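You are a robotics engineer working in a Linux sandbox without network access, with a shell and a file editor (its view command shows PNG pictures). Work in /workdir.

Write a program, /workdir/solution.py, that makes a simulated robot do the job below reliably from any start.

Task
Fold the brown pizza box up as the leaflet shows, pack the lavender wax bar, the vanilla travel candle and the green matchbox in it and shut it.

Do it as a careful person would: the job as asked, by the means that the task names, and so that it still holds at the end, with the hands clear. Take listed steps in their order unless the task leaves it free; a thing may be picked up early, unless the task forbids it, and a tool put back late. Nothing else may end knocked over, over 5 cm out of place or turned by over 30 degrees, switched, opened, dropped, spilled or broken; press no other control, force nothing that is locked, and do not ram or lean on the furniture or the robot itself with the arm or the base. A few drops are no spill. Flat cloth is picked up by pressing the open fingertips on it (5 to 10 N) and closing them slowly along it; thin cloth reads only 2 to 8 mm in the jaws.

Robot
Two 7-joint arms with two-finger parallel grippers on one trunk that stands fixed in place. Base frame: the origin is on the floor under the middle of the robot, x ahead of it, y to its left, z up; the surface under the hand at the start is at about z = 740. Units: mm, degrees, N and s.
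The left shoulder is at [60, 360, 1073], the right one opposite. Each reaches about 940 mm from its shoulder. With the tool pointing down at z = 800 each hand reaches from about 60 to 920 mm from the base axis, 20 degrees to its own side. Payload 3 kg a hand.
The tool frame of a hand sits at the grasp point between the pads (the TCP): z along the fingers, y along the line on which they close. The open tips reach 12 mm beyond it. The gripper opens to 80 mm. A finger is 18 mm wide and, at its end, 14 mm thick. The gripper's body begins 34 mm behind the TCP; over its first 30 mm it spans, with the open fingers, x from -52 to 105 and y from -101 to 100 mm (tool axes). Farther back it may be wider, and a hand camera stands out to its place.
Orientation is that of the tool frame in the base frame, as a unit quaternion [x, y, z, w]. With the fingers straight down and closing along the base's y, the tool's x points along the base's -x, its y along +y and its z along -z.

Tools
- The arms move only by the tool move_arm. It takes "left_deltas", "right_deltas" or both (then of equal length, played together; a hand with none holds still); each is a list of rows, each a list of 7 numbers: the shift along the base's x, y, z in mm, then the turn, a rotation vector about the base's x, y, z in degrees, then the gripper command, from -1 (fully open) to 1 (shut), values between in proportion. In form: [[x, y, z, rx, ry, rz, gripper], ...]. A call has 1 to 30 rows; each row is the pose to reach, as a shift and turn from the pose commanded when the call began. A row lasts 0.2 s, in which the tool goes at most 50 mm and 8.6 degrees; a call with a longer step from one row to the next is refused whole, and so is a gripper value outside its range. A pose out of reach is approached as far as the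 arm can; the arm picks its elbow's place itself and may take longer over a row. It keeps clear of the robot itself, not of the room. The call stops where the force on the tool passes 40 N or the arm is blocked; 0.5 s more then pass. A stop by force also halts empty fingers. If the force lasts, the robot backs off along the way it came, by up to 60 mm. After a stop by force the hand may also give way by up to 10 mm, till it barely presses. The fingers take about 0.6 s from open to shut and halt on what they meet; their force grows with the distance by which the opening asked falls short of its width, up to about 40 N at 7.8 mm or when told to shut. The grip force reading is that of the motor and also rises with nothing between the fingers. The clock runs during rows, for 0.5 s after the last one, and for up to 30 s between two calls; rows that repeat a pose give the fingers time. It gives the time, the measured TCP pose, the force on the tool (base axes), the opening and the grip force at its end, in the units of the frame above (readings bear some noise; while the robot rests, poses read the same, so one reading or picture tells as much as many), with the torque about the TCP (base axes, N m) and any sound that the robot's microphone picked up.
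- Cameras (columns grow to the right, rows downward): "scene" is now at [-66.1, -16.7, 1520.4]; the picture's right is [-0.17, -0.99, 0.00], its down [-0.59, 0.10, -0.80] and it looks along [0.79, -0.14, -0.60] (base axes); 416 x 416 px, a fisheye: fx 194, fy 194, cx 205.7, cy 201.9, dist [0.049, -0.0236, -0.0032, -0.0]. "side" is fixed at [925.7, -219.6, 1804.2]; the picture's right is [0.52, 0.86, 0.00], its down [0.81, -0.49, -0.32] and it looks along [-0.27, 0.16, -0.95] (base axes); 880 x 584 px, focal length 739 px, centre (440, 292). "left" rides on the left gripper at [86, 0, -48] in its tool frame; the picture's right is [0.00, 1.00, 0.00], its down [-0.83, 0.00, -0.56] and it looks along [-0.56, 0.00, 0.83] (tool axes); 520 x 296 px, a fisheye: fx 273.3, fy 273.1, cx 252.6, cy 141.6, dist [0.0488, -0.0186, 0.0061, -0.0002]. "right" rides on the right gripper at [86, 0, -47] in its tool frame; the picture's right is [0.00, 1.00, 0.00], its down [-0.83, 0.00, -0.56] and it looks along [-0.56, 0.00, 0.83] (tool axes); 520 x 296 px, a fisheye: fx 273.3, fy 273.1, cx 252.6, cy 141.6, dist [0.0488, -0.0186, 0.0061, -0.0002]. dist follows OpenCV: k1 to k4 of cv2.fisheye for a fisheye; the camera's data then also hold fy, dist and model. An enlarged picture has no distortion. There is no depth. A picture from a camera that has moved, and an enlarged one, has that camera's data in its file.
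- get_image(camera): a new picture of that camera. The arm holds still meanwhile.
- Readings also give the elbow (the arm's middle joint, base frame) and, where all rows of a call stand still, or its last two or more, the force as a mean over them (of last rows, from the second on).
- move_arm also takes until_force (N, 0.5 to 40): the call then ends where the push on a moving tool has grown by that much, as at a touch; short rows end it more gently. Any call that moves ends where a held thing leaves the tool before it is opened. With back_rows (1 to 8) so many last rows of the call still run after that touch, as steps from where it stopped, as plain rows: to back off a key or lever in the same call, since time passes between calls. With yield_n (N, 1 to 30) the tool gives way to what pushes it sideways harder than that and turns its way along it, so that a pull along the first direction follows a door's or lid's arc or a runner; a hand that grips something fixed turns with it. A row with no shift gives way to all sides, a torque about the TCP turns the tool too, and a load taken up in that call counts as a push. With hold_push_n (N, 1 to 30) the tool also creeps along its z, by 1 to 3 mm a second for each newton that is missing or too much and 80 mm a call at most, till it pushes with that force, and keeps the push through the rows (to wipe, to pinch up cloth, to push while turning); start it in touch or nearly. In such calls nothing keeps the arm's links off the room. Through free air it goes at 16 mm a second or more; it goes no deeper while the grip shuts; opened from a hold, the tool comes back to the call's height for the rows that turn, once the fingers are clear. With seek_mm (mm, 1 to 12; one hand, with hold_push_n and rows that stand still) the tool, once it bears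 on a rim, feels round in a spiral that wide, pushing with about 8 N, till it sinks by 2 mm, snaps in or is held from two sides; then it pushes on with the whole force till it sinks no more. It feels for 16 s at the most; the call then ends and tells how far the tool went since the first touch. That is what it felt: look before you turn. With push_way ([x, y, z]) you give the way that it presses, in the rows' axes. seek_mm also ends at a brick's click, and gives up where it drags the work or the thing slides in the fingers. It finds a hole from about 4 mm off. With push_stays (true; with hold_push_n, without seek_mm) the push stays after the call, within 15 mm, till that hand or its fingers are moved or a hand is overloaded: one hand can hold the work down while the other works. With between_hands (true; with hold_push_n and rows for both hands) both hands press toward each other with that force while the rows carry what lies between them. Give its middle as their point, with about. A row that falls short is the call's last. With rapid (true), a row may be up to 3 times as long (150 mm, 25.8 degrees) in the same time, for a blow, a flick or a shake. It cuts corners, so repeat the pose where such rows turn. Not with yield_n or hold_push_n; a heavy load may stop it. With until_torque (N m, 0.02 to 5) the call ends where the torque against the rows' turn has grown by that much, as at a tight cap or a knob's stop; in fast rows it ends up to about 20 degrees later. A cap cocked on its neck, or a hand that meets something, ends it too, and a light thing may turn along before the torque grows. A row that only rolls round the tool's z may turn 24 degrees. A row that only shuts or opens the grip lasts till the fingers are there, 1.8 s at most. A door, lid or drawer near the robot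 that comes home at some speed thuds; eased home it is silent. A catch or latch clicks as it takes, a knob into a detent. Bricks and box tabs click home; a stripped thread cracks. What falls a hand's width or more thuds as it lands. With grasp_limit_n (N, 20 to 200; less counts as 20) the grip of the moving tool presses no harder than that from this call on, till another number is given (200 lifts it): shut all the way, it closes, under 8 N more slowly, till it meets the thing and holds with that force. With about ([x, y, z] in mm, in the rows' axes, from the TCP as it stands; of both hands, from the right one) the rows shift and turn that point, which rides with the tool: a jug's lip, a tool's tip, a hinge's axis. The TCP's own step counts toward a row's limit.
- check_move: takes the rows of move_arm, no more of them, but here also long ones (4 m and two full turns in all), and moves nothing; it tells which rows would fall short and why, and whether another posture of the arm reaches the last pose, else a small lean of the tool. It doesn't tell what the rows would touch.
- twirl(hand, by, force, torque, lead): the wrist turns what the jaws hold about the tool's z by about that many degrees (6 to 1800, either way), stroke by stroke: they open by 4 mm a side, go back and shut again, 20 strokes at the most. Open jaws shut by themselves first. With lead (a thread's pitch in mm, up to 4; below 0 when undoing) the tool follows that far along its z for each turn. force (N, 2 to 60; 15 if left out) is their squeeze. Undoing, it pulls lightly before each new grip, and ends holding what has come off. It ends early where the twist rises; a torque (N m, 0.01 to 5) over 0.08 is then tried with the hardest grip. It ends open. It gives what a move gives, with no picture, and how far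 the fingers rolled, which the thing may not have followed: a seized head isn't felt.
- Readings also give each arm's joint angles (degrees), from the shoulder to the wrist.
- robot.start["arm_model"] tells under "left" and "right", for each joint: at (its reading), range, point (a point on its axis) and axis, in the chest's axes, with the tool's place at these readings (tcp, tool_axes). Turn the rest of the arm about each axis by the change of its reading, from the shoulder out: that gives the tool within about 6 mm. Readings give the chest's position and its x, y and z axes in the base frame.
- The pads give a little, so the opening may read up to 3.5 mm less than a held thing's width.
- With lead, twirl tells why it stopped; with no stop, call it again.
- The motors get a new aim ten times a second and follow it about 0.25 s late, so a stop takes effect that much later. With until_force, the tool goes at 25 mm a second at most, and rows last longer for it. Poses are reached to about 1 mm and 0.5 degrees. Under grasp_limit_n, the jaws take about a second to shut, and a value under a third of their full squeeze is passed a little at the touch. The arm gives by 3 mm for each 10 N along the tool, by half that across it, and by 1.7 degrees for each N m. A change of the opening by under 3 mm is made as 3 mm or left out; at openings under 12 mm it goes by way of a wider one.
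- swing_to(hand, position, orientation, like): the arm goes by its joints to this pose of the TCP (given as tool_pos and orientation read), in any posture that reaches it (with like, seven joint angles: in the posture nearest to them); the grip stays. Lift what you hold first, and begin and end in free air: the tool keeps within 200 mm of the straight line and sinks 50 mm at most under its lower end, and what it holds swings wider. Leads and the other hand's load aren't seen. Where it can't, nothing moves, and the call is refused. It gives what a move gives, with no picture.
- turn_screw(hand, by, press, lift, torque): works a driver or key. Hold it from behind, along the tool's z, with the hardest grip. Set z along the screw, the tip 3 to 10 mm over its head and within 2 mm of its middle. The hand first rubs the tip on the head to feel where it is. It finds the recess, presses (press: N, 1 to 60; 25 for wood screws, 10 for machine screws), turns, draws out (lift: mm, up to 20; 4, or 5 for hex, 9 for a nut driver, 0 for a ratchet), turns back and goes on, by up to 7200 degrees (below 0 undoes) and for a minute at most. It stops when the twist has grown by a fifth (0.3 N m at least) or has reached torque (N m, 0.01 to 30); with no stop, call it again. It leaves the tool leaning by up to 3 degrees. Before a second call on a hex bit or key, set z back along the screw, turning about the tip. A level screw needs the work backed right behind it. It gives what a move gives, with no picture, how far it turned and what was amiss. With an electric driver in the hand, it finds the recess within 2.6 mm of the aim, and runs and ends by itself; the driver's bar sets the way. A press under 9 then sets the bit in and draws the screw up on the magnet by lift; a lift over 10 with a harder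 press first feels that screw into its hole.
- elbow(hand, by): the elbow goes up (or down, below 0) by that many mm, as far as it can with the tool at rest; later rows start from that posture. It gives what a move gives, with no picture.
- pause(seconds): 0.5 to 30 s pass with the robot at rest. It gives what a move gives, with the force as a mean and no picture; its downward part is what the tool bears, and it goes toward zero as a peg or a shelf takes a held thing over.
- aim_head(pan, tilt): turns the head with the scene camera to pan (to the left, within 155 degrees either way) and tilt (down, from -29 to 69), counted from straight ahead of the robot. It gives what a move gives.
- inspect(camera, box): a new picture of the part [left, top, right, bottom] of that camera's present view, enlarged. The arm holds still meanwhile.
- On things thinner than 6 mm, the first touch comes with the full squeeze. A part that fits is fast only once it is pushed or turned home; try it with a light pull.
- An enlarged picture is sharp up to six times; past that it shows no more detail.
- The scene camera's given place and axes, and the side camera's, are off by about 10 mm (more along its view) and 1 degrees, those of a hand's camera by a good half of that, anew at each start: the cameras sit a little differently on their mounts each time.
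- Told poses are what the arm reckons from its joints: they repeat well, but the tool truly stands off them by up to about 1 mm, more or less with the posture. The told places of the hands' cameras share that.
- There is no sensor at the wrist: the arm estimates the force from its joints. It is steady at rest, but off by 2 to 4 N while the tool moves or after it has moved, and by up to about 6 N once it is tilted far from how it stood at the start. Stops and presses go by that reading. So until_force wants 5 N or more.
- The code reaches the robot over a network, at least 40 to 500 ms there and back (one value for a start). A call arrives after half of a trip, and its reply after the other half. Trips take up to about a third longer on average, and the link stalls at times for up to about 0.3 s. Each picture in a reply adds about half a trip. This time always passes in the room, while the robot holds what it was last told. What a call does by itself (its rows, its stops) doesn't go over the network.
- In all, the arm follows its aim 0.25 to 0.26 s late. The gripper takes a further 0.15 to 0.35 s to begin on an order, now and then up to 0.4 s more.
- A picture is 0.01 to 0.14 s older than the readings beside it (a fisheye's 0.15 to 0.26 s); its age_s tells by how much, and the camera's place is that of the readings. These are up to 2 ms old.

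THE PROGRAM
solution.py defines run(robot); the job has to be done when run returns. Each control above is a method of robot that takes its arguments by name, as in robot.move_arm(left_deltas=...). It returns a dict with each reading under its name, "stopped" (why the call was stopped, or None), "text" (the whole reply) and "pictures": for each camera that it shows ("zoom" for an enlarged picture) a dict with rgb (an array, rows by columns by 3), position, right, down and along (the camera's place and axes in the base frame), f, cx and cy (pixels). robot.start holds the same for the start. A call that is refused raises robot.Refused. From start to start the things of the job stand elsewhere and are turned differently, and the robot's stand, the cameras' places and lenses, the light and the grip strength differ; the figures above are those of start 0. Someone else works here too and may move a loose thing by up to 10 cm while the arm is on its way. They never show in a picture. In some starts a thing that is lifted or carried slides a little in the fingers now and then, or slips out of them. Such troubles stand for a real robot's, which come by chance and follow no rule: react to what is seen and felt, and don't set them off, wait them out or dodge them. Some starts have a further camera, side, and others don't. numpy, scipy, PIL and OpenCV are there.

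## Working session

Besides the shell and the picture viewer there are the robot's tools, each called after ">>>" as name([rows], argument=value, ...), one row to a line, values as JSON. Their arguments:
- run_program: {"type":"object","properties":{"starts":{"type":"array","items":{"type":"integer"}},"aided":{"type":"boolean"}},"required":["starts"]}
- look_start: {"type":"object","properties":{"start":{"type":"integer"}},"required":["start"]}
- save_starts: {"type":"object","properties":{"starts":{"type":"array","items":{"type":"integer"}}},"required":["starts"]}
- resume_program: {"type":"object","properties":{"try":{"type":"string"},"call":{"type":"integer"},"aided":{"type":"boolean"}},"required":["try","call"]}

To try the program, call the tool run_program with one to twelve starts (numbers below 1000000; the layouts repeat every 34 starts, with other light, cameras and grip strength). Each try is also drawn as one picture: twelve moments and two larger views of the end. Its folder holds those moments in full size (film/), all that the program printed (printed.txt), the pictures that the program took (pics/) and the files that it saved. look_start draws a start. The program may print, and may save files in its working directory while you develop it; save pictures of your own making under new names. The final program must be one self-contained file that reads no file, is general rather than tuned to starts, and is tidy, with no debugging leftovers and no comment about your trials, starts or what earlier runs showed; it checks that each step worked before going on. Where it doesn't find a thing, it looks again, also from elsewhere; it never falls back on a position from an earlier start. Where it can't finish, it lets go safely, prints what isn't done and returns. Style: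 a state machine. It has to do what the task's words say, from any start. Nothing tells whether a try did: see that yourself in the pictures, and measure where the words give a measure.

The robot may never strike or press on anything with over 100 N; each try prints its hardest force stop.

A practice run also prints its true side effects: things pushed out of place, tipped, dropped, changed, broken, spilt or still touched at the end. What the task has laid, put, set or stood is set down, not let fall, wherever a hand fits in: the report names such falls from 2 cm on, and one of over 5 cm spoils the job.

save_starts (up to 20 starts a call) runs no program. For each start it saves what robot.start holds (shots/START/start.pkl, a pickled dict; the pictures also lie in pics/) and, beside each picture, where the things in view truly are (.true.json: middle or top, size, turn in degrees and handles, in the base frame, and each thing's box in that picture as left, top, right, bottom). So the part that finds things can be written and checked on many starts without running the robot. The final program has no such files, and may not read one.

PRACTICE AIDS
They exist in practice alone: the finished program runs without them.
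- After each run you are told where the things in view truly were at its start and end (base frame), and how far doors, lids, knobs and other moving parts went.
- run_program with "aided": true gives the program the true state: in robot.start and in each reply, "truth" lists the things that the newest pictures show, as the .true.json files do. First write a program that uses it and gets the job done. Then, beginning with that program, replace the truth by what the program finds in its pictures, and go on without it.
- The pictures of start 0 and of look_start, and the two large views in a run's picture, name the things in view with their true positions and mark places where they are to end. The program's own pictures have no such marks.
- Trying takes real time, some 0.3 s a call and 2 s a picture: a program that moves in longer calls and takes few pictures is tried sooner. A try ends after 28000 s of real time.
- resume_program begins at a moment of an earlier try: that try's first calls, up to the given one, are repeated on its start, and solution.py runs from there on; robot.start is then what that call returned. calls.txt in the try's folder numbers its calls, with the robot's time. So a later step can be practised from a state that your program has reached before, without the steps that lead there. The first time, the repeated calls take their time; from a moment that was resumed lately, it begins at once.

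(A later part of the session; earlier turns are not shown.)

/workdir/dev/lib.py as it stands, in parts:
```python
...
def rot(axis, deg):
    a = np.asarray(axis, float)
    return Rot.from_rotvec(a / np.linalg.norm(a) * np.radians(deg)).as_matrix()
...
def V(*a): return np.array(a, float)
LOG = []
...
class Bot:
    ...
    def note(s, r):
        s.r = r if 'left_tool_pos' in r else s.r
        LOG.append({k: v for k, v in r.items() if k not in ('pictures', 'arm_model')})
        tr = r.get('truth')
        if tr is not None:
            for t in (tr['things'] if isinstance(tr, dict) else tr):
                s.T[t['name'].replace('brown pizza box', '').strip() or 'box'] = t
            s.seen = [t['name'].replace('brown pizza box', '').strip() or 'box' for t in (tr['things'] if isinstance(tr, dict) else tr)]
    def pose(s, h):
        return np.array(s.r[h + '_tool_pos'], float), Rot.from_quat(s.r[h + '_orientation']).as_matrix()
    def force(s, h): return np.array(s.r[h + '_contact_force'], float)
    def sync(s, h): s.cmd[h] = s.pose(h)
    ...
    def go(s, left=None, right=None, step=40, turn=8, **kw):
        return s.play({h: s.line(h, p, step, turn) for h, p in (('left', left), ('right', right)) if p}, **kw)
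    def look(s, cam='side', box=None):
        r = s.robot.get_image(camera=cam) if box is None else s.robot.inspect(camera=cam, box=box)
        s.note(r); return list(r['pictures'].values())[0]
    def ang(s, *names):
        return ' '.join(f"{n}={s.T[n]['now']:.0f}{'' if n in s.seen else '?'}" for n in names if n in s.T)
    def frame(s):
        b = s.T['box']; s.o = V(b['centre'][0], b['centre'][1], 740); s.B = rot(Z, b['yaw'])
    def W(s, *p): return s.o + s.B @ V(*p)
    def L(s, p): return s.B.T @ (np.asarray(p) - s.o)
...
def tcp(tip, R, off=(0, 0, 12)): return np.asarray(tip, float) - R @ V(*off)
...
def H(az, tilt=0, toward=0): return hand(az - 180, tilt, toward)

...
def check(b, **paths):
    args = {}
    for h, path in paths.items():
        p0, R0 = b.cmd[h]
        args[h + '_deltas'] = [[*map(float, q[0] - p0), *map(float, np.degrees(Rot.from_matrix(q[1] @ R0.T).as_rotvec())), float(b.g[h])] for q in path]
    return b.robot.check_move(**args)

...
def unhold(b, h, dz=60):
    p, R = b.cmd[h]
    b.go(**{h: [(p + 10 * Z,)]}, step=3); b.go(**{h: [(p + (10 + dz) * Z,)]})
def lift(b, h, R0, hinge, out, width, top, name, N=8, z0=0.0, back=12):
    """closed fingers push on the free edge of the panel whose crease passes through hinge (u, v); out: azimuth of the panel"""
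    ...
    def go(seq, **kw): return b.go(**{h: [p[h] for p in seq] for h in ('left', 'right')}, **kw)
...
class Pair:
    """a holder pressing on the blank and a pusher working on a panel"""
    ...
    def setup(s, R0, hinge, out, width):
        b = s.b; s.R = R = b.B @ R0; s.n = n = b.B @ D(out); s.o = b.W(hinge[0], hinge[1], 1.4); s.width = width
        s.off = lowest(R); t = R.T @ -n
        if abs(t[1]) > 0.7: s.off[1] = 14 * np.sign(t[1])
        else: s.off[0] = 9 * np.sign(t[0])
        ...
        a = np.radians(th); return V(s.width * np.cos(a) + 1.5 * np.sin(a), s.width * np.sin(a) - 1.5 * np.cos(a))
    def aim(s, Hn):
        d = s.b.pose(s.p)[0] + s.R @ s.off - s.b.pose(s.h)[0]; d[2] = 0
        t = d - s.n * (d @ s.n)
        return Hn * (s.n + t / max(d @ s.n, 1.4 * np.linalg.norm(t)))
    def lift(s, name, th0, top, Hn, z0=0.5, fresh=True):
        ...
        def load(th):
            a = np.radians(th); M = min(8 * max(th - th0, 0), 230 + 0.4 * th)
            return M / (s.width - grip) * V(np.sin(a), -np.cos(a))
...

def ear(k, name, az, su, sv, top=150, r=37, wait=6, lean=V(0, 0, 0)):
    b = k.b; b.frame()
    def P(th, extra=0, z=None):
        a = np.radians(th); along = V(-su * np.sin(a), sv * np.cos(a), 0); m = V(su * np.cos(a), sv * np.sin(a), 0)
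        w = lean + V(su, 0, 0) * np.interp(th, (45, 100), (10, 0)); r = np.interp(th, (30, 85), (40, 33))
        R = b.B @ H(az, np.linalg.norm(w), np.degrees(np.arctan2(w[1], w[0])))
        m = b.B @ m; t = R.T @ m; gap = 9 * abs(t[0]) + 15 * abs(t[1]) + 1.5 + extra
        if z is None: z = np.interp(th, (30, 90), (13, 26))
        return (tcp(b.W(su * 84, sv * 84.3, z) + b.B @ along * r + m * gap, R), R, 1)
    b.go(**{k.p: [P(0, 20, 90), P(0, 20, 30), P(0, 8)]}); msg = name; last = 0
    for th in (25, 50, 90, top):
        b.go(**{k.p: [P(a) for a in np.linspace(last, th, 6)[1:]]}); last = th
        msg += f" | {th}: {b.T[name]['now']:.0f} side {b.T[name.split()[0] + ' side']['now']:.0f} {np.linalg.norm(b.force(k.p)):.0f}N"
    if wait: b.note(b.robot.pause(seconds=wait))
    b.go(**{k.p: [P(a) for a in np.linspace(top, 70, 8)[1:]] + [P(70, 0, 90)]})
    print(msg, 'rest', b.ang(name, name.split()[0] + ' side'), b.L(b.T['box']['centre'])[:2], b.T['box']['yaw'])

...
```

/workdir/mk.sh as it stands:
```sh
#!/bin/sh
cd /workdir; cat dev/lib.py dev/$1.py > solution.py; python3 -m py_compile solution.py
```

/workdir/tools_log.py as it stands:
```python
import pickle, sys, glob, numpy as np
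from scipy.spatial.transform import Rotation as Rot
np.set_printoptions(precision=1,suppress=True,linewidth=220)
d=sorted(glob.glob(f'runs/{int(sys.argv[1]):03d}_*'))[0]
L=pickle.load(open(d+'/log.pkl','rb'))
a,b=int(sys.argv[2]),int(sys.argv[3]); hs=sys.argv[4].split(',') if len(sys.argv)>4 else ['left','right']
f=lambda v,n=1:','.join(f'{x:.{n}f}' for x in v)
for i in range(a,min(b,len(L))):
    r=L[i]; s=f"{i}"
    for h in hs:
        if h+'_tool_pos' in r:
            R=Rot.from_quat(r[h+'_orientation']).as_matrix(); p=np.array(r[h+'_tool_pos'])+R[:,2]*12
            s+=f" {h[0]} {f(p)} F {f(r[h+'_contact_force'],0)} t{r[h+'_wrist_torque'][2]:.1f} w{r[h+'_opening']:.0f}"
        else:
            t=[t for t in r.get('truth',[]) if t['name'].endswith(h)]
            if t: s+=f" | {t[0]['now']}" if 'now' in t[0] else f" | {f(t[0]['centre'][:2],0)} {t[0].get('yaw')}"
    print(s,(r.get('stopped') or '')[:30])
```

>>> resume_program(try="032_start28", call=99, aided=true)

```text
start 28: the program ran to its end; ended at 219 s after 18 calls; force stops 1, the hardest at 40 N; side effects: order box front is still touched; picture: runs/034_start28/film.png
truly, at the start (base frame, mm): brown pizza box middle [598.0, 5.0, 741.0], turned 0.0 degrees; lavender wax bar middle [671.0, -320.0, 749.0], turned -143.0 degrees; brown pizza box inside top [598.0, 7.0, 743.0], turned 0.0 degrees; vanilla travel candle middle [507.0, -354.0, 751.0], turned -128.0 degrees; green matchbox middle [715.0, -224.0, 748.0], turned -108.0 degrees; brown pizza box left side middle [493.0, 4.0, 741.0], turned to 0.0 degrees (shut 90.0, open 0.0); brown pizza box left back ear middle [492.0, 114.0, 741.0], turned to 0.0 degrees (shut 90.0, open 0.0); brown pizza box back wall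 middle [598.0, 116.0, 741.0], turned to -0.0 degrees (shut 90.0, open 0.0); brown pizza box left front ear middle [493.0, -108.0, 741.0], turned to -0.0 degrees (shut 90.0, open 0.0); brown pizza box left lid wing middle [501.0, 224.0, 741.0], turned to 0.0 degrees (shut 90.0, open 0.0); brown pizza box front wall middle [599.0, -106.0, 741.0], turned to -0.0 degrees (shut 90.0, open 0.0); brown pizza box lid middle [597.0, 221.0, 741.0], turned to 0.0 degrees (shut 90.0, open 0.0); brown pizza box wall top middle [599.0, -133.0, 741.0], turned to -0.0 degrees (shut 90.0, open 0.0); brown pizza box right side middle [704.0, 6.0, 741.0], turned to 0.0 degrees (shut 90.0, open 0.0); brown pizza box right back ear middle [703.0, 116.0, 741.0], turned to 0.0 degrees (shut 90.0, open 0.0); brown pizza box inner wall middle [599.0, -160.0, 741.0], turned to 0.0 degrees (shut 90.0, open 0.0)
truly, at the end (base frame, mm): brown pizza box middle [536.0, 46.0, 743.0], turned 1.0 degrees; lavender wax bar middle [671.0, -320.0, 749.0], turned -143.0 degrees; brown pizza box inside top [536.0, 48.0, 744.0], turned 1.0 degrees; vanilla travel candle middle [507.0, -354.0, 751.0], turned -128.0 degrees; green matchbox middle [715.0, -224.0, 748.0], turned -108.0 degrees; brown pizza box right back ear middle [610.0, 155.0, 770.0], turned to 24.2 degrees (shut 90.0, open 0.0); brown pizza box front wall middle [538.0, -64.0, 742.0], turned to 0.7 degrees (shut 90.0, open 0.0); brown pizza box wall top middle [539.0, -92.0, 742.0], turned to 1.1 degrees (shut 90.0, open 0.0); brown pizza box right front ear middle [625.0, -65.0, 765.0], turned to 0.3 degrees (shut 90.0, open 0.0); brown pizza box inner wall middle [539.0, -119.0, 742.0], turned to 0.9 degrees (shut 90.0, open 0.0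); brown pizza box back wall middle [534.0, 157.0, 743.0], turned to -2.6 degrees (shut 90.0, open 0.0); brown pizza box right lid wing middle [628.0, 267.0, 742.0], turned to 0.1 degrees (shut 90.0, open 0.0); brown pizza box left front ear middle [451.0, -68.0, 764.0], turned to -0.5 degrees (shut 90.0, open 0.0); brown pizza box right side middle [623.0, 48.0, 766.0], turned to 77.5 degrees (shut 90.0, open 0.0); brown pizza box lid middle [532.0, 263.0, 742.0], turned to 1.6 degrees (shut 90.0, open 0.0); brown pizza box left side middle [449.0, 44.0, 766.0], turned to 76.6 degrees (shut 90.0, open 0.0)
truly, parts that move: brown pizza box left side turns from 90 (shut) to 0 (open) degrees: 0 at the start, 0 to 104.2 on the way, 76.6 at the end; brown pizza box left back ear turns from 90 (shut) to 0 (open) degrees: 0 at the start, 0 to 72.9 on the way, 40.8 at the end; brown pizza box back wall turns from 90 (shut) to 0 (open) degrees: -0 at the start, -16.8 to -0 on the way, -2.6 at the end; brown pizza box left front ear turns from 90 (shut) to 0 (open) degrees: -0 at the start, -0.6 to -0 on the way, -0.5 at the end; brown pizza box left lid wing turns from 90 (shut) to 0 (open) degrees: 0 at the start, 0 to 0.1 on the way, 0.1 at the end; brown pizza box front wall turns from 90 (shut) to 0 (open) degrees: -0 at the start, -0 to 2.1 on the way, 0.7 at the end; brown pizza box lid turns from 90 (shut) to 0 (open) degrees: 0 at the start, -0.9 to 9.4 on the way, 1.6 at the end; brown pizza box wall top turns from 90 (shut) to 0 (open) degrees: -0 at the start, -0.3 to 3.3 on the way, 1.1 at the end
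left back ear | 25: 16 side 88 1N | 50: 38 side 96 3N | 90: 49 side 104 22N | 150: 71 side 94 19N rest left back ear=41 left side=77 [ 18.4 -36.3] -3.0
STOP stopped in row 3 (right hand): the force on the tool passed its limit at 40
aborted
```

```bash
cd /workdir; python3 - <<'EOF'
s=open('/workdir/dev/lib.py').read()
s=s[:s.index("def ear(")]+'''
def ear(b, h, name, R0, su, sv, top=150, r=37, wait=6, z=30):
    b.frame(); R = b.B @ R0
    def P(th, extra=0, z=z):
        a = np.radians(th); along = V(-su * np.sin(a), sv * np.cos(a), 0); m = V(su * np.cos(a), sv * np.sin(a), 0)
        m = b.B @ m; t = R.T @ m; gap = 9 * abs(t[0]) + 14 * abs(t[1]) + 1.5 + extra
        return (tcp(b.W(su * 86, sv * 84.3, z) + b.B @ along * r + m * gap, R), R, 1)
    b.go(**{h: [P(0, 14, 90), P(0, 14)]}); msg = name; last = 0
    for th in (45, 90, top):
        b.go(**{h: [P(a) for a in np.linspace(last, th, 6)[1:]]}); last = th
        msg += f" | {th}: {b.T[name]['now']:.0f} side {b.T[name.split()[0] + ' side']['now']:.0f} {np.linalg.norm(b.force(h)):.0f}N {b.L(b.T['box']['centre'])} {b.T['box']['yaw']}"
    if wait: b.note(b.robot.pause(seconds=wait))
    b.go(**{h: [P(a) for a in np.linspace(top, 70, 8)[1:]] + [P(70, 0, 90)]})
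    print(msg, 'rest', b.ang(name, name.split()[0] + ' side'), b.L(b.T['box']['centre'])[:2], b.T['box']['yaw'])
def pinch(b, h, su, v, R0, z=26, out=7):
    b.frame(); R = b.B @ rot(Y, su * out) @ R0; u = su * (81.5 + z * np.tan(np.radians(out)))
    b.go(**{h: [(tcp(b.W(u + su * 6, v, 90), R), R, 0), (tcp(b.W(u, v, z), R),)]})
    b.go(**{h: [(b.cmd[h][0], R, 1)]})
    print('pinched', b.r[h + '_opening'], b.force(h), b.L(b.T['box']['centre']), b.T['box']['yaw'], b.T['box']['tilt'])
def release(b, h):
    p, R = b.cmd[h]
    b.go(**{h: [(p, R, 0.2)]}); b.go(**{h: [(p + 70 * Z,)]})
'''
open('/workdir/dev/lib.py','w').write(s)
EOF
cat > dev/e17.py <<'EOF'
def main(robot):
    b = Bot(robot); b.frame()
    unhold(b, 'right', 80); b.sync('right')
    for su, name in ((-1, 'left'), (1, 'right')):
        b.go(left=[(b.W(su * 100, 170, 110),)])
        pinch(b, 'right', su, -45, H(270, 15, 270))
        ear(b, 'left', name + ' back ear', H(90, 10, 90), su, 1)
        release(b, 'right')
    for su, name in ((-1, 'left'), (1, 'right')):
        b.go(right=[(b.W(su * 100, -170, 110),)])
        pinch(b, 'left', su, 45, H(90, 15, 90))
        ear(b, 'right', name + ' front ear', H(270, 10, 270), su, -1)
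        if su < 0: release(b, 'left')
    b.go(right=[(b.W(0, -220, 110),)]); print('calls', len(LOG))
    b.look('side')
EOF
./mk.sh e17
```

```text
(no output)
```

>>> resume_program(try="032_start28", call=99, aided=true)

```text
start 28: the program ran to its end; ended at 276 s after 46 calls; force stops 0; side effects: order box right side is still touched; picture: runs/035_start28/film.png
truly, at the start (base frame, mm): brown pizza box middle [598.0, 5.0, 741.0], turned 0.0 degrees; lavender wax bar middle [671.0, -320.0, 749.0], turned -143.0 degrees; brown pizza box inside top [598.0, 7.0, 743.0], turned 0.0 degrees; vanilla travel candle middle [507.0, -354.0, 751.0], turned -128.0 degrees; green matchbox middle [715.0, -224.0, 748.0], turned -108.0 degrees; brown pizza box left side middle [493.0, 4.0, 741.0], turned to 0.0 degrees (shut 90.0, open 0.0); brown pizza box left back ear middle [492.0, 114.0, 741.0], turned to 0.0 degrees (shut 90.0, open 0.0); brown pizza box back wall middle [598.0, 116.0, 741.0], turned to -0.0 degrees (shut 90.0, open 0.0); brown pizza box left front ear middle [493.0, -108.0, 741.0], turned to -0.0 degrees (shut 90.0, open 0.0); brown pizza box left lid wing middle [501.0, 224.0, 741.0], turned to 0.0 degrees (shut 90.0, open 0.0); brown pizza box front wall middle [599.0, -106.0, 741.0], turned to -0.0 degrees (shut 90.0, open 0.0); brown pizza box lid middle [597.0, 221.0, 741.0], turned to 0.0 degrees (shut 90.0, open 0.0); brown pizza box wall top middle [599.0, -133.0, 741.0], turned to -0.0 degrees (shut 90.0, open 0.0); brown pizza box right side middle [704.0, 6.0, 741.0], turned to 0.0 degrees (shut 90.0, open 0.0); brown pizza box right back ear middle [703.0, 116.0, 741.0], turned to 0.0 degrees (shut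 90.0, open 0.0); brown pizza box inner wall middle [599.0, -160.0, 741.0], turned to 0.0 degrees (shut 90.0, open 0.0)
truly, at the end (base frame, mm): brown pizza box middle [549.0, 110.0, 742.0], turned 1.0 degrees; lavender wax bar middle [671.0, -320.0, 749.0], turned -143.0 degrees; brown pizza box inside top [549.0, 112.0, 743.0], turned 1.0 degrees; vanilla travel candle middle [507.0, -354.0, 751.0], turned -128.0 degrees; green matchbox middle [715.0, -224.0, 748.0], turned -108.0 degrees; brown pizza box right back ear middle [606.0, 196.0, 769.0], turned to 87.0 degrees (shut 90.0, open 0.0); brown pizza box right side middle [634.0, 112.0, 766.0], turned to 82.5 degrees (shut 90.0, open 0.0); brown pizza box back wall middle [548.0, 221.0, 742.0], turned to -0.1 degrees (shut 90.0, open 0.0); brown pizza box inner wall middle [552.0, -55.0, 742.0], turned to 0.1 degrees (shut 90.0, open 0.0); brown pizza box right front ear middle [606.0, 27.0, 769.0], turned to 88.9 degrees (shut 90.0, open 0.0); brown pizza box wall top middle [551.0, -28.0, 742.0], turned to -0.1 degrees (shut 90.0, open 0.0); brown pizza box left back ear middle [487.0, 194.0, 771.0], turned to 87.2 degrees (shut 90.0, open 0.0); brown pizza box front wall middle [551.0, 0.0, 742.0], turned to 0.1 degrees (shut 90.0, open 0.0); brown pizza box left front ear middle [492.0, 25.0, 771.0], turned to 86.4 degrees (shut 90.0, open 0.0); brown pizza box right lid wing middle [642.0, 331.0, 742.0], turned to 0.2 degrees (shut 90.0, open 0.0); brown pizza box left side middle [462.0, 109.0, 765.0], turned to 77.1 degrees (shut 90.0, open 0.0)
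truly, parts that move: brown pizza box left side turns from 90 (shut) to 0 (open) degrees: 0 at the start, 0 to 83.3 on the way, 77.1 at the end; brown pizza box left back ear turns from 90 (shut) to 0 (open) degrees: 0 at the start, 0 to 149 on the way, 87.2 at the end; brown pizza box back wall turns from 90 (shut) to 0 (open) degrees: -0 at the start, -0.1 to 0.1 on the way, -0.1 at the end; brown pizza box left front ear turns from 90 (shut) to 0 (open) degrees: -0 at the start, -0 to 147.6 on the way, 86.4 at the end; brown pizza box left lid wing turns from 90 (shut) to 0 (open) degrees: 0 at the start, 0 to 0.1 on the way, 0.1 at the end; brown pizza box front wall turns from 90 (shut) to 0 (open) degrees: -0 at the start, -0 to 0.1 on the way, 0.1 at the end; brown pizza box lid turns from 90 (shut) to 0 (open) degrees: 0 at the start, 0 to 0 on the way, 0 at the end; brown pizza box wall top turns from 90 (shut) to 0 (open) degrees: -0 at the start, -0.3 to -0 on the way, -0.1 at the end
pinched 2.5 [-0.9 -0.3 -0.2] [0. 0. 2.] 1.0 0
left back ear | 45: 38 side 83 3N [ 2. -1.  2.] 0.0 | 90: 88 side 83 3N [ 1. -0.  2.] 1.0 | 150: 149 side 83 2N [0. 0. 2.] 1.0 rest left back ear=87 left side=83 [ 1. -0.] 1.0
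pinched 2.5 [-0.9  0.3  1.4] [0. 0. 1.] 1.0 0
right back ear | 45: 40 side 83 3N [-1.  0.  1.] 2.0 | 90: 89 side 83 2N [0. 0. 1.] 2.0 | 150: 149 side 83 2N [0. 0. 2.] 1.0 rest right back ear=87 right side=83 [0. 0.] 1.0
pinched 2.5 [0.1 1.5 1. ] [-1.  0.  2.] 1.0 0
left front ear | 45: 39 side 83 2N [1. 1. 1.] 2.0 | 90: 88 side 83 2N [0. 1. 2.] 2.0 | 150: 147 side 83 2N [-1.  0.  1.] 1.0 rest left front ear=86 left side=83 [0. 0.] 1.0
pinched 2.5 [1.2 0.5 0.4] [0. 0. 2.] 1.0 0
right front ear | 45: 38 side 82 1N [-1.  1.  2.] 0.0 | 90: 88 side 82 2N [-1.  0.  2.] 1.0 | 150: 150 side 82 3N [-1.  0.  2.] 1.0 rest right front ear=89 right side=82 [-1.  0.] 1.0
calls 46
```

```bash
cd /workdir
tail -3 runs/035_start28/calls.txt
python3 - <<'EOF'
s=open('/workdir/dev/lib.py').read()
s=s.replace("    def aim(s, Hn):\n","    def aim(s, Hn):\n        if s.press is None: return Hn * s.n\n")
open('/workdir/dev/lib.py','w').write(s)
EOF
cat > dev/e18.py <<'EOF'
def main(robot):
    b = Bot(robot); b.frame(); b.g['left'] = 1; b.g['right'] = 1
    names = ('front wall', 'wall top', 'inner wall', 'left side', 'left front ear', 'right front ear')
    def tell(tag):
        p, R = b.pose('right'); t = b.T['box']
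        print(tag, b.L(p + 12 * R[:, 2])[1:], 'w', b.r['right_opening'], 'F', (b.B.T @ b.force('right')), '|', ' '.join(f"{b.T[n]['now']:.0f}{'' if n in b.seen else '?'}" for n in names), '|', b.L(t['centre']), t['yaw'], t['tilt'], b.r.get('sound') or '')
    p, R = b.cmd['left']; c = b.W(83, 0, 1.4); Q = rot(b.B @ Y, -6)
    b.go(left=[(c + Q @ (p - c), Q @ R)], turn=2)
    k = Pair(b, 'left', 'right', None); k.setup(H(180), (14, -86.5), 270, 100.1)
    th = k.lift('front wall', 0, 42, 5.5, 0.5); tell('lifted')
    R = b.B @ H(180)
    def P(a, z, w=0, lead=True):
        v = -86.5 - a - (13 if lead else 0) - w / 2
        return (tcp(b.W(5, v, z + 1.4), R), R, 1 - w / 40)
    def A(th, r): return P(r * np.cos(np.radians(th)), r * np.sin(np.radians(th)))
    b.go(right=[P(108, 6)])
    last = 6
    for th in (30, 60, 85, 100):
        b.go(right=[A(a, np.interp(a, (6, 45), (99, 84))) for a in np.linspace(last, th, 6)[1:]]); last = th; tell(f'up {th}')
    def T(ph, r): return -3 - r * np.sin(np.radians(ph)) + 1.5 * np.cos(np.radians(ph)), 48 + r * np.cos(np.radians(ph)) + 1.5 * np.sin(np.radians(ph))
    last = 20
    for ph in (50, 80):
        b.go(right=[P(*T(a, 39)) for a in np.linspace(last, ph, 6)[1:]]); last = ph; tell(f'over {ph}')
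    a, z = T(80, 39)
    b.go(right=[P(a, z, w) for w in np.linspace(0, 46, 10)]); tell('open')
    def Dn(ph, r, gap):
        a = -6.8 - r * np.sin(np.radians(ph)) + 1.5 * np.cos(np.radians(ph)); z = 48 + r * np.cos(np.radians(ph)) + 1.5 * np.sin(np.radians(ph))
        return P(a, z, gap - a, False)
    last = 85
    for ph, gap in ((110, 12), (125, 3), (140, 2), (155, 1.5), (170, 1.5), (180, 1)):
        b.go(right=[Dn(a, 25, gap) for a in np.linspace(last, ph, 6)[1:]]); last = ph; tell(f'down {ph}')
    b.go(right=[(b.cmd['right'][0], R, 1)]); tell('squeeze')
    b.go(right=[(b.cmd['right'][0], R, 0.4)]); tell('open')
    b.go(right=[(b.cmd['right'][0] + 70 * Z,), (b.W(0, -250, 140),)]); release(b, 'left'); b.go(left=[(b.W(0, 250, 140),)]); tell('end')
    print(len(LOG)); b.look('side')
EOF
./mk.sh e18
```

```text
143 274.4 s move_arm
144 275.8 s move_arm
145 275.9 s get_image
```

>>> resume_program(try="035_start28", call=144, aided=true)

```text
start 28: the program ran to its end; ended at 297 s after 14 calls; force stops 0; side effects: order box right side is still touched; picture: runs/036_start28/film.png
truly, at the start (base frame, mm): brown pizza box middle [598.0, 5.0, 741.0], turned 0.0 degrees; lavender wax bar middle [671.0, -320.0, 749.0], turned -143.0 degrees; brown pizza box inside top [598.0, 7.0, 743.0], turned 0.0 degrees; vanilla travel candle middle [507.0, -354.0, 751.0], turned -128.0 degrees; green matchbox middle [715.0, -224.0, 748.0], turned -108.0 degrees; brown pizza box left side middle [493.0, 4.0, 741.0], turned to 0.0 degrees (shut 90.0, open 0.0); brown pizza box left back ear middle [492.0, 114.0, 741.0], turned to 0.0 degrees (shut 90.0, open 0.0); brown pizza box back wall middle [598.0, 116.0, 741.0], turned to -0.0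 degrees (shut 90.0, open 0.0); brown pizza box left front ear middle [493.0, -108.0, 741.0], turned to -0.0 degrees (shut 90.0, open 0.0); brown pizza box left lid wing middle [501.0, 224.0, 741.0], turned to 0.0 degrees (shut 90.0, open 0.0); brown pizza box front wall middle [599.0, -106.0, 741.0], turned to -0.0 degrees (shut 90.0, open 0.0); brown pizza box lid middle [597.0, 221.0, 741.0], turned to 0.0 degrees (shut 90.0, open 0.0); brown pizza box wall top middle [599.0, -133.0, 741.0], turned to -0.0 degrees (shut 90.0, open 0.0); brown pizza box right side middle [704.0, 6.0, 741.0], turned to 0.0 degrees (shut 90.0, open 0.0); brown pizza box right back ear middle [703.0, 116.0, 741.0], turned to 0.0 degrees (shut 90.0, open 0.0); brown pizza box inner wall middle [599.0, -160.0, 741.0], turned to 0.0 degrees (shut 90.0, open 0.0)
truly, at the end (base frame, mm): brown pizza box middle [549.0, 110.0, 742.0], turned 1.0 degrees; lavender wax bar middle [671.0, -320.0, 749.0], turned -143.0 degrees; brown pizza box inside top [549.0, 112.0, 743.0], turned 1.0 degrees; vanilla travel candle middle [507.0, -354.0, 751.0], turned -128.0 degrees; green matchbox middle [715.0, -224.0, 748.0], turned -108.0 degrees; brown pizza box right back ear middle [603.0, 196.0, 766.0], turned to 87.0 degrees (shut 90.0, open 0.0); brown pizza box right side middle [632.0, 112.0, 766.0], turned to 88.4 degrees (shut 90.0, open 0.0); brown pizza box right front ear middle [604.0, 27.0, 766.0], turned to 88.8 degrees (shut 90.0, open 0.0); brown pizza box left front ear middle [492.0, 24.0, 771.0], turned to 86.4 degrees (shut 90.0, open 0.0); brown pizza box front wall middle [551.0, 0.0, 742.0], turned to 0.8 degrees (shut 90.0, open 0.0); brown pizza box wall top middle [552.0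, -28.0, 742.0], turned to -0.4 degrees (shut 90.0, open 0.0); brown pizza box back wall middle [548.0, 221.0, 742.0], turned to -0.2 degrees (shut 90.0, open 0.0); brown pizza box inner wall middle [552.0, -55.0, 742.0], turned to -0.1 degrees (shut 90.0, open 0.0); brown pizza box left back ear middle [487.0, 194.0, 771.0], turned to 87.2 degrees (shut 90.0, open 0.0); brown pizza box left side middle [462.0, 109.0, 765.0], turned to 77.1 degrees (shut 90.0, open 0.0); brown pizza box right lid wing middle [641.0, 331.0, 742.0], turned to 0.2 degrees (shut 90.0, open 0.0)
truly, parts that move: brown pizza box left side turns from 90 (shut) to 0 (open) degrees: 0 at the start, 0 to 83.3 on the way, 77.1 at the end; brown pizza box left back ear turns from 90 (shut) to 0 (open) degrees: 0 at the start, 0 to 149 on the way, 87.2 at the end; brown pizza box back wall turns from 90 (shut) to 0 (open) degrees: -0 at the start, -0.3 to 0.1 on the way, -0.2 at the end; brown pizza box left front ear turns from 90 (shut) to 0 (open) degrees: -0 at the start, -0 to 147.6 on the way, 86.4 at the end; brown pizza box left lid wing turns from 90 (shut) to 0 (open) degrees: 0 at the start, 0 to 0.1 on the way, 0.1 at the end; brown pizza box front wall turns from 90 (shut) to 0 (open) degrees: -0 at the start, -0 to 8.7 on the way, 0.8 at the end; brown pizza box lid turns from 90 (shut) to 0 (open) degrees: 0 at the start, 0 to 0 on the way, 0 at the end; brown pizza box wall top turns from 90 (shut) to 0 (open) degrees: -0 at the start, -0.4 to 5 on the way, -0.4 at the end
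front wall: at [99.7 -0.9] f [ 0.3 -4.9  0.6] hold [2.7 1.3 1.6] | 14: 9 [97.1 22.1] [ 3.1 -1.3] | 28: 1 [86.9 46.2] [ 1.7 -1.6] | 42: 1 [71.7 66.7] [ 1.4 -0.3] | rest 0.8 [-0. -1.] 1.0
lifted [-209.5    8.1] w 0.0 F [-0.6 -0.4  0.7] | 1 -0 -0 77 86 89 | [-0. -1.  2.] 1.0 0 
up 30 [-178.    46.4] w 0.0 F [-0.8 -2.1  0.4] | 1 -0 -0 77 86 89 | [-0. -1.  2.] 1.0 0 
up 60 [-141.8   74.1] w 0.0 F [-0.  -1.  -0.9] | 1 -0 -0 77 86 89 | [-0. -1.  2.] 1.0 0 
up 85 [-107.    84.8] w 0.0 F [ 0.2 -1.4 -0.5] | 1 -0 -0 77 86 89 | [-0. -1.  2.] 1.0 0 
SHORT right hand out of reach, approached as far as the arm can: row 3 (row 3: the arm would meet the other arm; short by 4.0 mm and 0.0 degrees)
aborted
```

```bash
cd /workdir; cat > dev/e19.py <<'EOF'
def main(robot):
    b = Bot(robot); b.frame(); b.g['left'] = 1; b.g['right'] = 1
    release(b, 'left'); b.go(right=[(b.W(0, -220, 200), b.B @ H(180))]); dz = 70
    for su in (1, -1):
      for lean in (15, 25, 33):
        R = b.B @ H(90, lean, 90); b.go(left=[(tcp(b.W(83 * su, 55, 26 + dz), R), R)])
        msg = f'side {su} lean {lean}:'
        for u in (-20 * su, 10 * su):
          for R0, tag in ((H(180), 'up'), (H(180, 12, 270), 'l12'), (H(180, 20, 270), 'l20'), (H(0), 'az0'), (H(270), 'az270')):
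            R = b.B @ R0; out = []
            for z in (25, 60, 90):
                lo, hi = -140, 0
                for i in range(4):
                    v = (lo + hi) / 2
                    r = check(b, right=[(tcp(b.W(u, -220, z + dz), R), R), (tcp(b.W(u, v, z + dz), R), R)])
                    if 'short' in r['text'] and 'row' in r['text'] and 'meet' in r['text']: hi = v
                    else: lo = v
                out.append(int(lo))
            msg += f' u{u} {tag} {out}'
        print(msg.replace(', ', ','))
    print(r['text'][:200])
EOF
./mk.sh e19
```

```text
(no output)
```

>>> resume_program(try="035_start28", call=144, aided=true)

```text
start 28: the program ran to its end; ended at 346 s after 729 calls; force stops 0; side effects: none; picture: runs/037_start28/film.png
truly, at the start (base frame, mm): brown pizza box middle [598.0, 5.0, 741.0], turned 0.0 degrees; lavender wax bar middle [671.0, -320.0, 749.0], turned -143.0 degrees; brown pizza box inside top [598.0, 7.0, 743.0], turned 0.0 degrees; vanilla travel candle middle [507.0, -354.0, 751.0], turned -128.0 degrees; green matchbox middle [715.0, -224.0, 748.0], turned -108.0 degrees; brown pizza box left side middle [493.0, 4.0, 741.0], turned to 0.0 degrees (shut 90.0, open 0.0); brown pizza box left back ear middle [492.0, 114.0, 741.0], turned to 0.0 degrees (shut 90.0, open 0.0); brown pizza box back wall middle [598.0, 116.0, 741.0], turned to -0.0 degrees (shut 90.0, open 0.0); brown pizza box left front ear middle [493.0, -108.0, 741.0], turned to -0.0 degrees (shut 90.0, open 0.0); brown pizza box left lid wing middle [501.0, 224.0, 741.0], turned to 0.0 degrees (shut 90.0, open 0.0); brown pizza box front wall middle [599.0, -106.0, 741.0], turned to -0.0 degrees (shut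 90.0, open 0.0); brown pizza box lid middle [597.0, 221.0, 741.0], turned to 0.0 degrees (shut 90.0, open 0.0); brown pizza box wall top middle [599.0, -133.0, 741.0], turned to -0.0 degrees (shut 90.0, open 0.0); brown pizza box right side middle [704.0, 6.0, 741.0], turned to 0.0 degrees (shut 90.0, open 0.0); brown pizza box right back ear middle [703.0, 116.0, 741.0], turned to 0.0 degrees (shut 90.0, open 0.0); brown pizza box inner wall middle [599.0, -160.0, 741.0], turned to 0.0 degrees (shut 90.0, open 0.0)
truly, at the end (base frame, mm): brown pizza box middle [550.0, 110.0, 742.0], turned 1.0 degrees; lavender wax bar middle [671.0, -320.0, 749.0], turned -143.0 degrees; brown pizza box inside top [550.0, 112.0, 743.0], turned 1.0 degrees; vanilla travel candle middle [507.0, -354.0, 751.0], turned -128.0 degrees; green matchbox middle [715.0, -224.0, 748.0], turned -108.0 degrees; brown pizza box left back ear middle [487.0, 193.0, 771.0], turned to 87.2 degrees (shut 90.0, open 0.0); brown pizza box left side middle [463.0, 108.0, 765.0], turned to 77.1 degrees (shut 90.0, open 0.0); brown pizza box back wall middle [547.0, 221.0, 742.0], turned to -0.1 degrees (shut 90.0, open 0.0); brown pizza box right back ear middle [608.0, 196.0, 771.0], turned to 87.0 degrees (shut 90.0, open 0.0); brown pizza box left front ear middle [493.0, 24.0, 771.0], turned to 86.4 degrees (shut 90.0, open 0.0); brown pizza box left lid wing middle [449.0, 327.0, 742.0], turned to 0.1 degrees (shut 90.0, open 0.0); brown pizza box right side middle [636.0, 112.0, 765.0], turned to 77.0 degrees (shut 90.0, open 0.0); brown pizza box lid middle [545.0, 326.0, 741.0], turned to 0.1 degrees (shut 90.0, open 0.0); brown pizza box inner wall middle [553.0, -55.0, 742.0], turned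 to 0.1 degrees (shut 90.0, open 0.0); brown pizza box wall top middle [553.0, -28.0, 742.0], turned to -0.1 degrees (shut 90.0, open 0.0); brown pizza box right front ear middle [610.0, 28.0, 771.0], turned to 88.9 degrees (shut 90.0, open 0.0)
truly, parts that move: brown pizza box left side turns from 90 (shut) to 0 (open) degrees: 0 at the start, 0 to 77.1 on the way, 77.1 at the end; brown pizza box left back ear turns from 90 (shut) to 0 (open) degrees: 0 at the start, 0 to 87.2 on the way, 87.2 at the end; brown pizza box back wall turns from 90 (shut) to 0 (open) degrees: -0 at the start, -0.1 to -0 on the way, -0.1 at the end; brown pizza box left front ear turns from 90 (shut) to 0 (open) degrees: -0 at the start, -0 to 86.4 on the way, 86.4 at the end; brown pizza box left lid wing turns from 90 (shut) to 0 (open) degrees: 0 at the start, 0 to 0.1 on the way, 0.1 at the end; brown pizza box front wall turns from 90 (shut) to 0 (open) degrees: -0 at the start, -0 to 0.1 on the way, 0.1 at the end; brown pizza box lid turns from 90 (shut) to 0 (open) degrees: 0 at the start, 0 to 0.1 on the way, 0.1 at the end; brown pizza box wall top turns from 90 (shut) to 0 (open) degrees: -0 at the start, -0.1 to -0 on the way, -0.1 at the end
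side 1 lean 15: u-20 up [-52,-52,-96] u-20 l12 [-8,-52,-78] u-20 l20 [-8,-43,-70] u-20 az0 [-8,-8,-8] u-20 az270 [-52,-52,-52] u10 up [-52,-52,-96] u10 l12 [-8,-35,-78] u10 l20 [-8,-43,-61] u10 az0 [-8,-8,-8] u10 az270 [-52,-52,-52]
side 1 lean 25: u-20 up [-26,-26,-61] u-20 l12 [-8,-8,-52] u-20 l20 [-8,-8,-35] u-20 az0 [-8,-8,-8] u-20 az270 [-35,-35,-35] u10 up [-35,-35,-70] u10 l12 [-8,-8,-52] u10 l20 [-8,-8,-35] u10 az0 [-8,-8,-8] u10 az270 [-35,-35,-35]
side 1 lean 33: u-20 up [-8,-8,-17] u-20 l12 [-8,-8,-8] u-20 l20 [-8,-8,-8] u-20 az0 [-8,-8,-8] u-20 az270 [-8,-8,-8] u10 up [-8,-8,-43] u10 l12 [-8,-8,-35] u10 l20 [-8,-8,-17] u10 az0 [-8,-8,-8] u10 az270 [-8,-8,-8]
side -1 lean 15: u20 up [-8,-8,-8] u20 l12 [-8,-8,-8] u20 l20 [-8,-8,-8] u20 az0 [-8,-8,-8] u20 az270 [-8,-8,-8] u-10 up [-8,-8,-8] u-10 l12 [-8,-8,-8] u-10 l20 [-8,-8,-8] u-10 az0 [-8,-8,-8] u-10 az270 [-8,-8,-8]
side -1 lean 25: u20 up [-8,-8,-8] u20 l12 [-8,-8,-8] u20 l20 [-8,-8,-8] u20 az0 [-8,-8,-8] u20 az270 [-8,-8,-8] u-10 up [-8,-8,-8] u-10 l12 [-8,-8,-8] u-10 l20 [-8,-8,-8] u-10 az0 [-8,-8,-8] u-10 az270 [-8,-8,-8]
side -1 lean 33: u20 up [-8,-8,-8] u20 l12 [-8,-8,-8] u20 l20 [-8,-8,-8] u20 az0 [-8,-8,-8] u20 az270 [-8,-8,-8] u-10 up [-8,-8,-8] u-10 l12 [-8,-8,-8] u-10 l20 [-8,-8,-8] u-10 az0 [-8,-8,-8] u-10 az270 [-8,-8,-8]
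every row is in reach
```

```bash
cd /workdir
python3 - <<'EOF'
s=open('/workdir/dev/e18.py').read()
a=s.index("    p, R = b.cmd['left']; c ="); z=s.index("    R = b.B @ H(180)\n")
s=s[:a]+'''    release(b, 'left'); pinch(b, 'left', -1, 55, H(90, 25, 90), out=0); b.frame(); print(len(LOG))
    k = Pair(b, 'left', 'right', None); k.setup(H(180), (-45, -86.5), 270, 103.1)
    th = k.lift('front wall', 0, 42, 9, 0.5); tell('lifted')
    if th < 5: raise Abort
    print(len(LOG))
'''+s[z:]
s=s.replace("b.W(5, v, z + 1.4)","b.W(0, v, z + 1.4)").replace("'left side', 'left front ear'","'right side', 'left front ear'")
open('/workdir/dev/e18.py','w').write(s)
EOF
./mk.sh e18
```

```text
(no output)
```

>>> resume_program(try="035_start28", call=144, aided=true)

```text
start 28: the program ran to its end; ended at 327 s after 29 calls; force stops 1, the hardest at 42 N; side effects: order box front is still touched; order box inner is still touched; order box left side is still touched; picture: runs/038_start28/film.png
truly, at the start (base frame, mm): brown pizza box middle [598.0, 5.0, 741.0], turned 0.0 degrees; lavender wax bar middle [671.0, -320.0, 749.0], turned -143.0 degrees; brown pizza box inside top [598.0, 7.0, 743.0], turned 0.0 degrees; vanilla travel candle middle [507.0, -354.0, 751.0], turned -128.0 degrees; green matchbox middle [715.0, -224.0, 748.0], turned -108.0 degrees; brown pizza box left side middle [493.0, 4.0, 741.0], turned to 0.0 degrees (shut 90.0, open 0.0); brown pizza box left back ear middle [492.0, 114.0, 741.0], turned to 0.0 degrees (shut 90.0, open 0.0); brown pizza box back wall middle [598.0, 116.0, 741.0], turned to -0.0 degrees (shut 90.0, open 0.0); brown pizza box left front ear middle [493.0, -108.0, 741.0], turned to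 -0.0 degrees (shut 90.0, open 0.0); brown pizza box left lid wing middle [501.0, 224.0, 741.0], turned to 0.0 degrees (shut 90.0, open 0.0); brown pizza box front wall middle [599.0, -106.0, 741.0], turned to -0.0 degrees (shut 90.0, open 0.0); brown pizza box lid middle [597.0, 221.0, 741.0], turned to 0.0 degrees (shut 90.0, open 0.0); brown pizza box wall top middle [599.0, -133.0, 741.0], turned to -0.0 degrees (shut 90.0, open 0.0); brown pizza box right side middle [704.0, 6.0, 741.0], turned to 0.0 degrees (shut 90.0, open 0.0); brown pizza box right back ear middle [703.0, 116.0, 741.0], turned to 0.0 degrees (shut 90.0, open 0.0); brown pizza box inner wall middle [599.0, -160.0, 741.0], turned to 0.0 degrees (shut 90.0, open 0.0)
truly, at the end (base frame, mm): brown pizza box middle [551.0, 111.0, 741.0], turned 2.0 degrees; lavender wax bar middle [671.0, -320.0, 749.0], turned -143.0 degrees; brown pizza box inside top [551.0, 113.0, 743.0], turned 2.0 degrees; vanilla travel candle middle [507.0, -354.0, 751.0], turned -128.0 degrees; green matchbox middle [715.0, -224.0, 748.0], turned -108.0 degrees; brown pizza box wall top middle [553.0, 29.0, 789.0], turned to 98.4 degrees (shut 90.0, open 0.0); brown pizza box inner wall middle [552.0, 50.0, 773.0], turned to 31.7 degrees (shut 90.0, open 0.0); brown pizza box front wall middle [553.0, 25.0, 766.0], turned to 90.5 degrees (shut 90.0, open 0.0); brown pizza box left back ear middle [493.0, 194.0, 765.0], turned to 87.1 degrees (shut 90.0, open 0.0); brown pizza box right front ear middle [605.0, 30.0, 765.0], turned to 91.3 degrees (shut 90.0, open 0.0); brown pizza box left front ear middle [501.0, 26.0, 765.0], turned to 90.2 degrees (shut 90.0, open 0.0); brown pizza box left side middle [469.0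, 109.0, 766.0], turned to 90.1 degrees (shut 90.0, open 0.0); brown pizza box back wall middle [547.0, 222.0, 741.0], turned to 0.0 degrees (shut 90.0, open 0.0); brown pizza box right side middle [632.0, 114.0, 766.0], turned to 90.3 degrees (shut 90.0, open 0.0); brown pizza box right back ear middle [602.0, 197.0, 765.0], turned to 86.8 degrees (shut 90.0, open 0.0); brown pizza box left lid wing middle [448.0, 327.0, 742.0], turned to 0.1 degrees (shut 90.0, open 0.0)
truly, parts that move: brown pizza box left side turns from 90 (shut) to 0 (open) degrees: 0 at the start, 0 to 90.3 on the way, 90.1 at the end; brown pizza box left back ear turns from 90 (shut) to 0 (open) degrees: 0 at the start, 0 to 87.2 on the way, 87.1 at the end; brown pizza box back wall turns from 90 (shut) to 0 (open) degrees: -0 at the start, -0.2 to 0.2 on the way, 0 at the end; brown pizza box left front ear turns from 90 (shut) to 0 (open) degrees: -0 at the start, -0 to 90.3 on the way, 90.2 at the end; brown pizza box left lid wing turns from 90 (shut) to 0 (open) degrees: 0 at the start, 0 to 0.1 on the way, 0.1 at the end; brown pizza box front wall turns from 90 (shut) to 0 (open) degrees: -0 at the start, -0 to 90.6 on the way, 90.5 at the end; brown pizza box lid turns from 90 (shut) to 0 (open) degrees: 0 at the start, 0 to 0.1 on the way, -0 at the end; brown pizza box wall top turns from 90 (shut) to 0 (open) degrees: -0 at the start, -0.1 to 98.4 on the way, 98.4 at the end
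pinched 2.5 [1.  0.1 0. ] [0. 0. 2.] 1.0 0
5
front wall: at [100.4  -1. ] f [-0.2 -8.7  1.8] hold [ 3.9  6.5 -0.2] | 14: 7 [97.5 22.8] [8.1 0.9] | 28: 15 [87.5 47.6] [6.5 0.6] | 42: 28 [72.1 68.8] [5.4 1.1] | rest 9.9 [-0. -1.] 1.0
lifted [-211.7    7.6] w 0.0 F [ 0.2  0.3 -0.3] | 10 2 1 77? 86 89 | [-0. -1.  2.] 1.0 0 
16
up 30 [-179.9   47.5] w 0.0 F [ 0.3 -6.8  1.7] | 22 12 10 77 86 89 | [0.1 3.  2. ] 2.0 0 
up 60 [-142.6   75.1] w 0.0 F [-0.3 -4.4  2.3] | 37 38 13 77 86 89 | [0. 1. 2.] 1.0 0 
up 85 [-106.8   86.4] w 0.0 F [-0.5 -2.7  3. ] | 62 39 12 77 88 89 | [0. 0. 2.] 1.0 0 
up 100 [-84.5  85.2] w 0.0 F [ 0.4 -2.7  3. ] | 78 39 11 77 89 89 | [0. 0. 2.] 1.0 0 
over 50 [-66.6  77.3] w 0.0 F [ 0.7 -0.   4. ] | 90 42 11 77 90 99 | [0. 0. 1.] 1.0 0 
over 80 [-57.8  59.4] w 0.0 F [ 1.1 -0.5  4.2] | 91 67 13 83 90 108 | [0. 0. 1.] 1.0 0 
open [-80.8  58.2] w 45.9 F [-2.1  2.   1.7] | 86 75 11 85 89 100 | [-0. -1.  2.] 1.0 0 
down 110 [-76.   44.4] w 42.8 F [-2.1 -0.6  6.5] | 89 92 12 92 90 101 | [-0. -1.  1.] 1.0 0 
down 125 [-73.8  43.5] w 32.9 F [-4.  -3.8 16.1] | 87 95 14 92 89 96 | [0. 0. 1.] 1.0 0 
down 140 [-75.1  43.4] w 29.1 F [-7.6 -6.5 26.7] | 88 93 18 92 90 96 | [0. 0. 1.] 1.0 0 
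down 155 [-76.7  43.1] w 23.6 F [-8.4 -7.1 32.5] | 89 93 24 92 90 95 | [0. 0. 2.] 1.0 0 
down 170 [-78.2  43.1] w 17.1 F [-10.1  -5.7  36.3] | 90 98 28 90 90 92 | [0. 1. 2.] 2.0 0 
STOP stopped in row 1 (right hand): the force on the tool passed its limit at 42
aborted
```

```bash
cd /workdir; python3 tools_log.py 38 21 30 left,right; python3 - <<'EOF'
import pickle
L=pickle.load(open('/workdir/runs/038_start28/log.pkl','rb'))
for i in (23,24,25,26,27): print(L[i]['right_wrist_torque'], L[i]['left_wrist_torque'])
EOF
ls runs/038_start28/film
```

```text
21 l 467.3,163.2,765.8 F 1,2,-0 t0.0 w2 r 551.6,43.4,817.3 F 1,0,4 t0.1 w0 
22 l 467.4,163.3,765.8 F 2,1,2 t-0.0 w2 r 551.4,52.2,799.4 F 1,-0,4 t0.0 w0 
23 l 467.6,163.3,766.0 F 2,-1,-0 t-0.0 w2 r 551.4,29.2,798.2 F -2,2,2 t0.1 w46 
24 l 467.6,163.3,765.9 F 3,-0,-1 t0.1 w2 r 551.3,34.0,784.4 F -2,-1,6 t0.3 w43 
25 l 467.6,163.8,765.9 F 3,2,-0 t0.0 w2 r 552.0,36.3,783.5 F -4,-4,16 t0.2 w33 
26 l 467.5,163.8,766.0 F 3,3,-0 t0.0 w2 r 552.2,35.0,783.4 F -8,-7,27 t0.1 w29 
27 l 467.5,163.7,766.0 F 4,2,-1 t0.1 w2 r 552.7,33.3,783.1 F -8,-7,32 t0.1 w24 
28 l 467.6,163.6,766.1 F 5,2,-1 t0.1 w2 r 553.0,31.8,783.1 F -10,-6,36 t-0.1 w17 
29 l 467.4,163.8,766.0 F 1,2,1 t0.1 w2 r 553.3,31.5,783.4 F -1,-4,4 t-0.1 w16 stopped in row 1 (right hand):
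[-0.12, -0.15, 0.12] [0.15, 0.08, -0.02]
[0.01, -0.29, 0.32] [0.37, 0.17, 0.09]
[0.03, -0.18, 0.24] [-0.06, 0.21, 0.0]
[-0.26, -0.08, 0.09] [-0.26, 0.2, 0.0]
[-0.25, -0.1, 0.06] [0.17, 0.2, 0.1]
00_274s.png
01_274s.png
02_290s.png
03_290s.png
04_290s.png
05_306s.png
06_306s.png
07_326s.png
08_326s.png
09_326s.png
10_327s.png
11_327s.png
```

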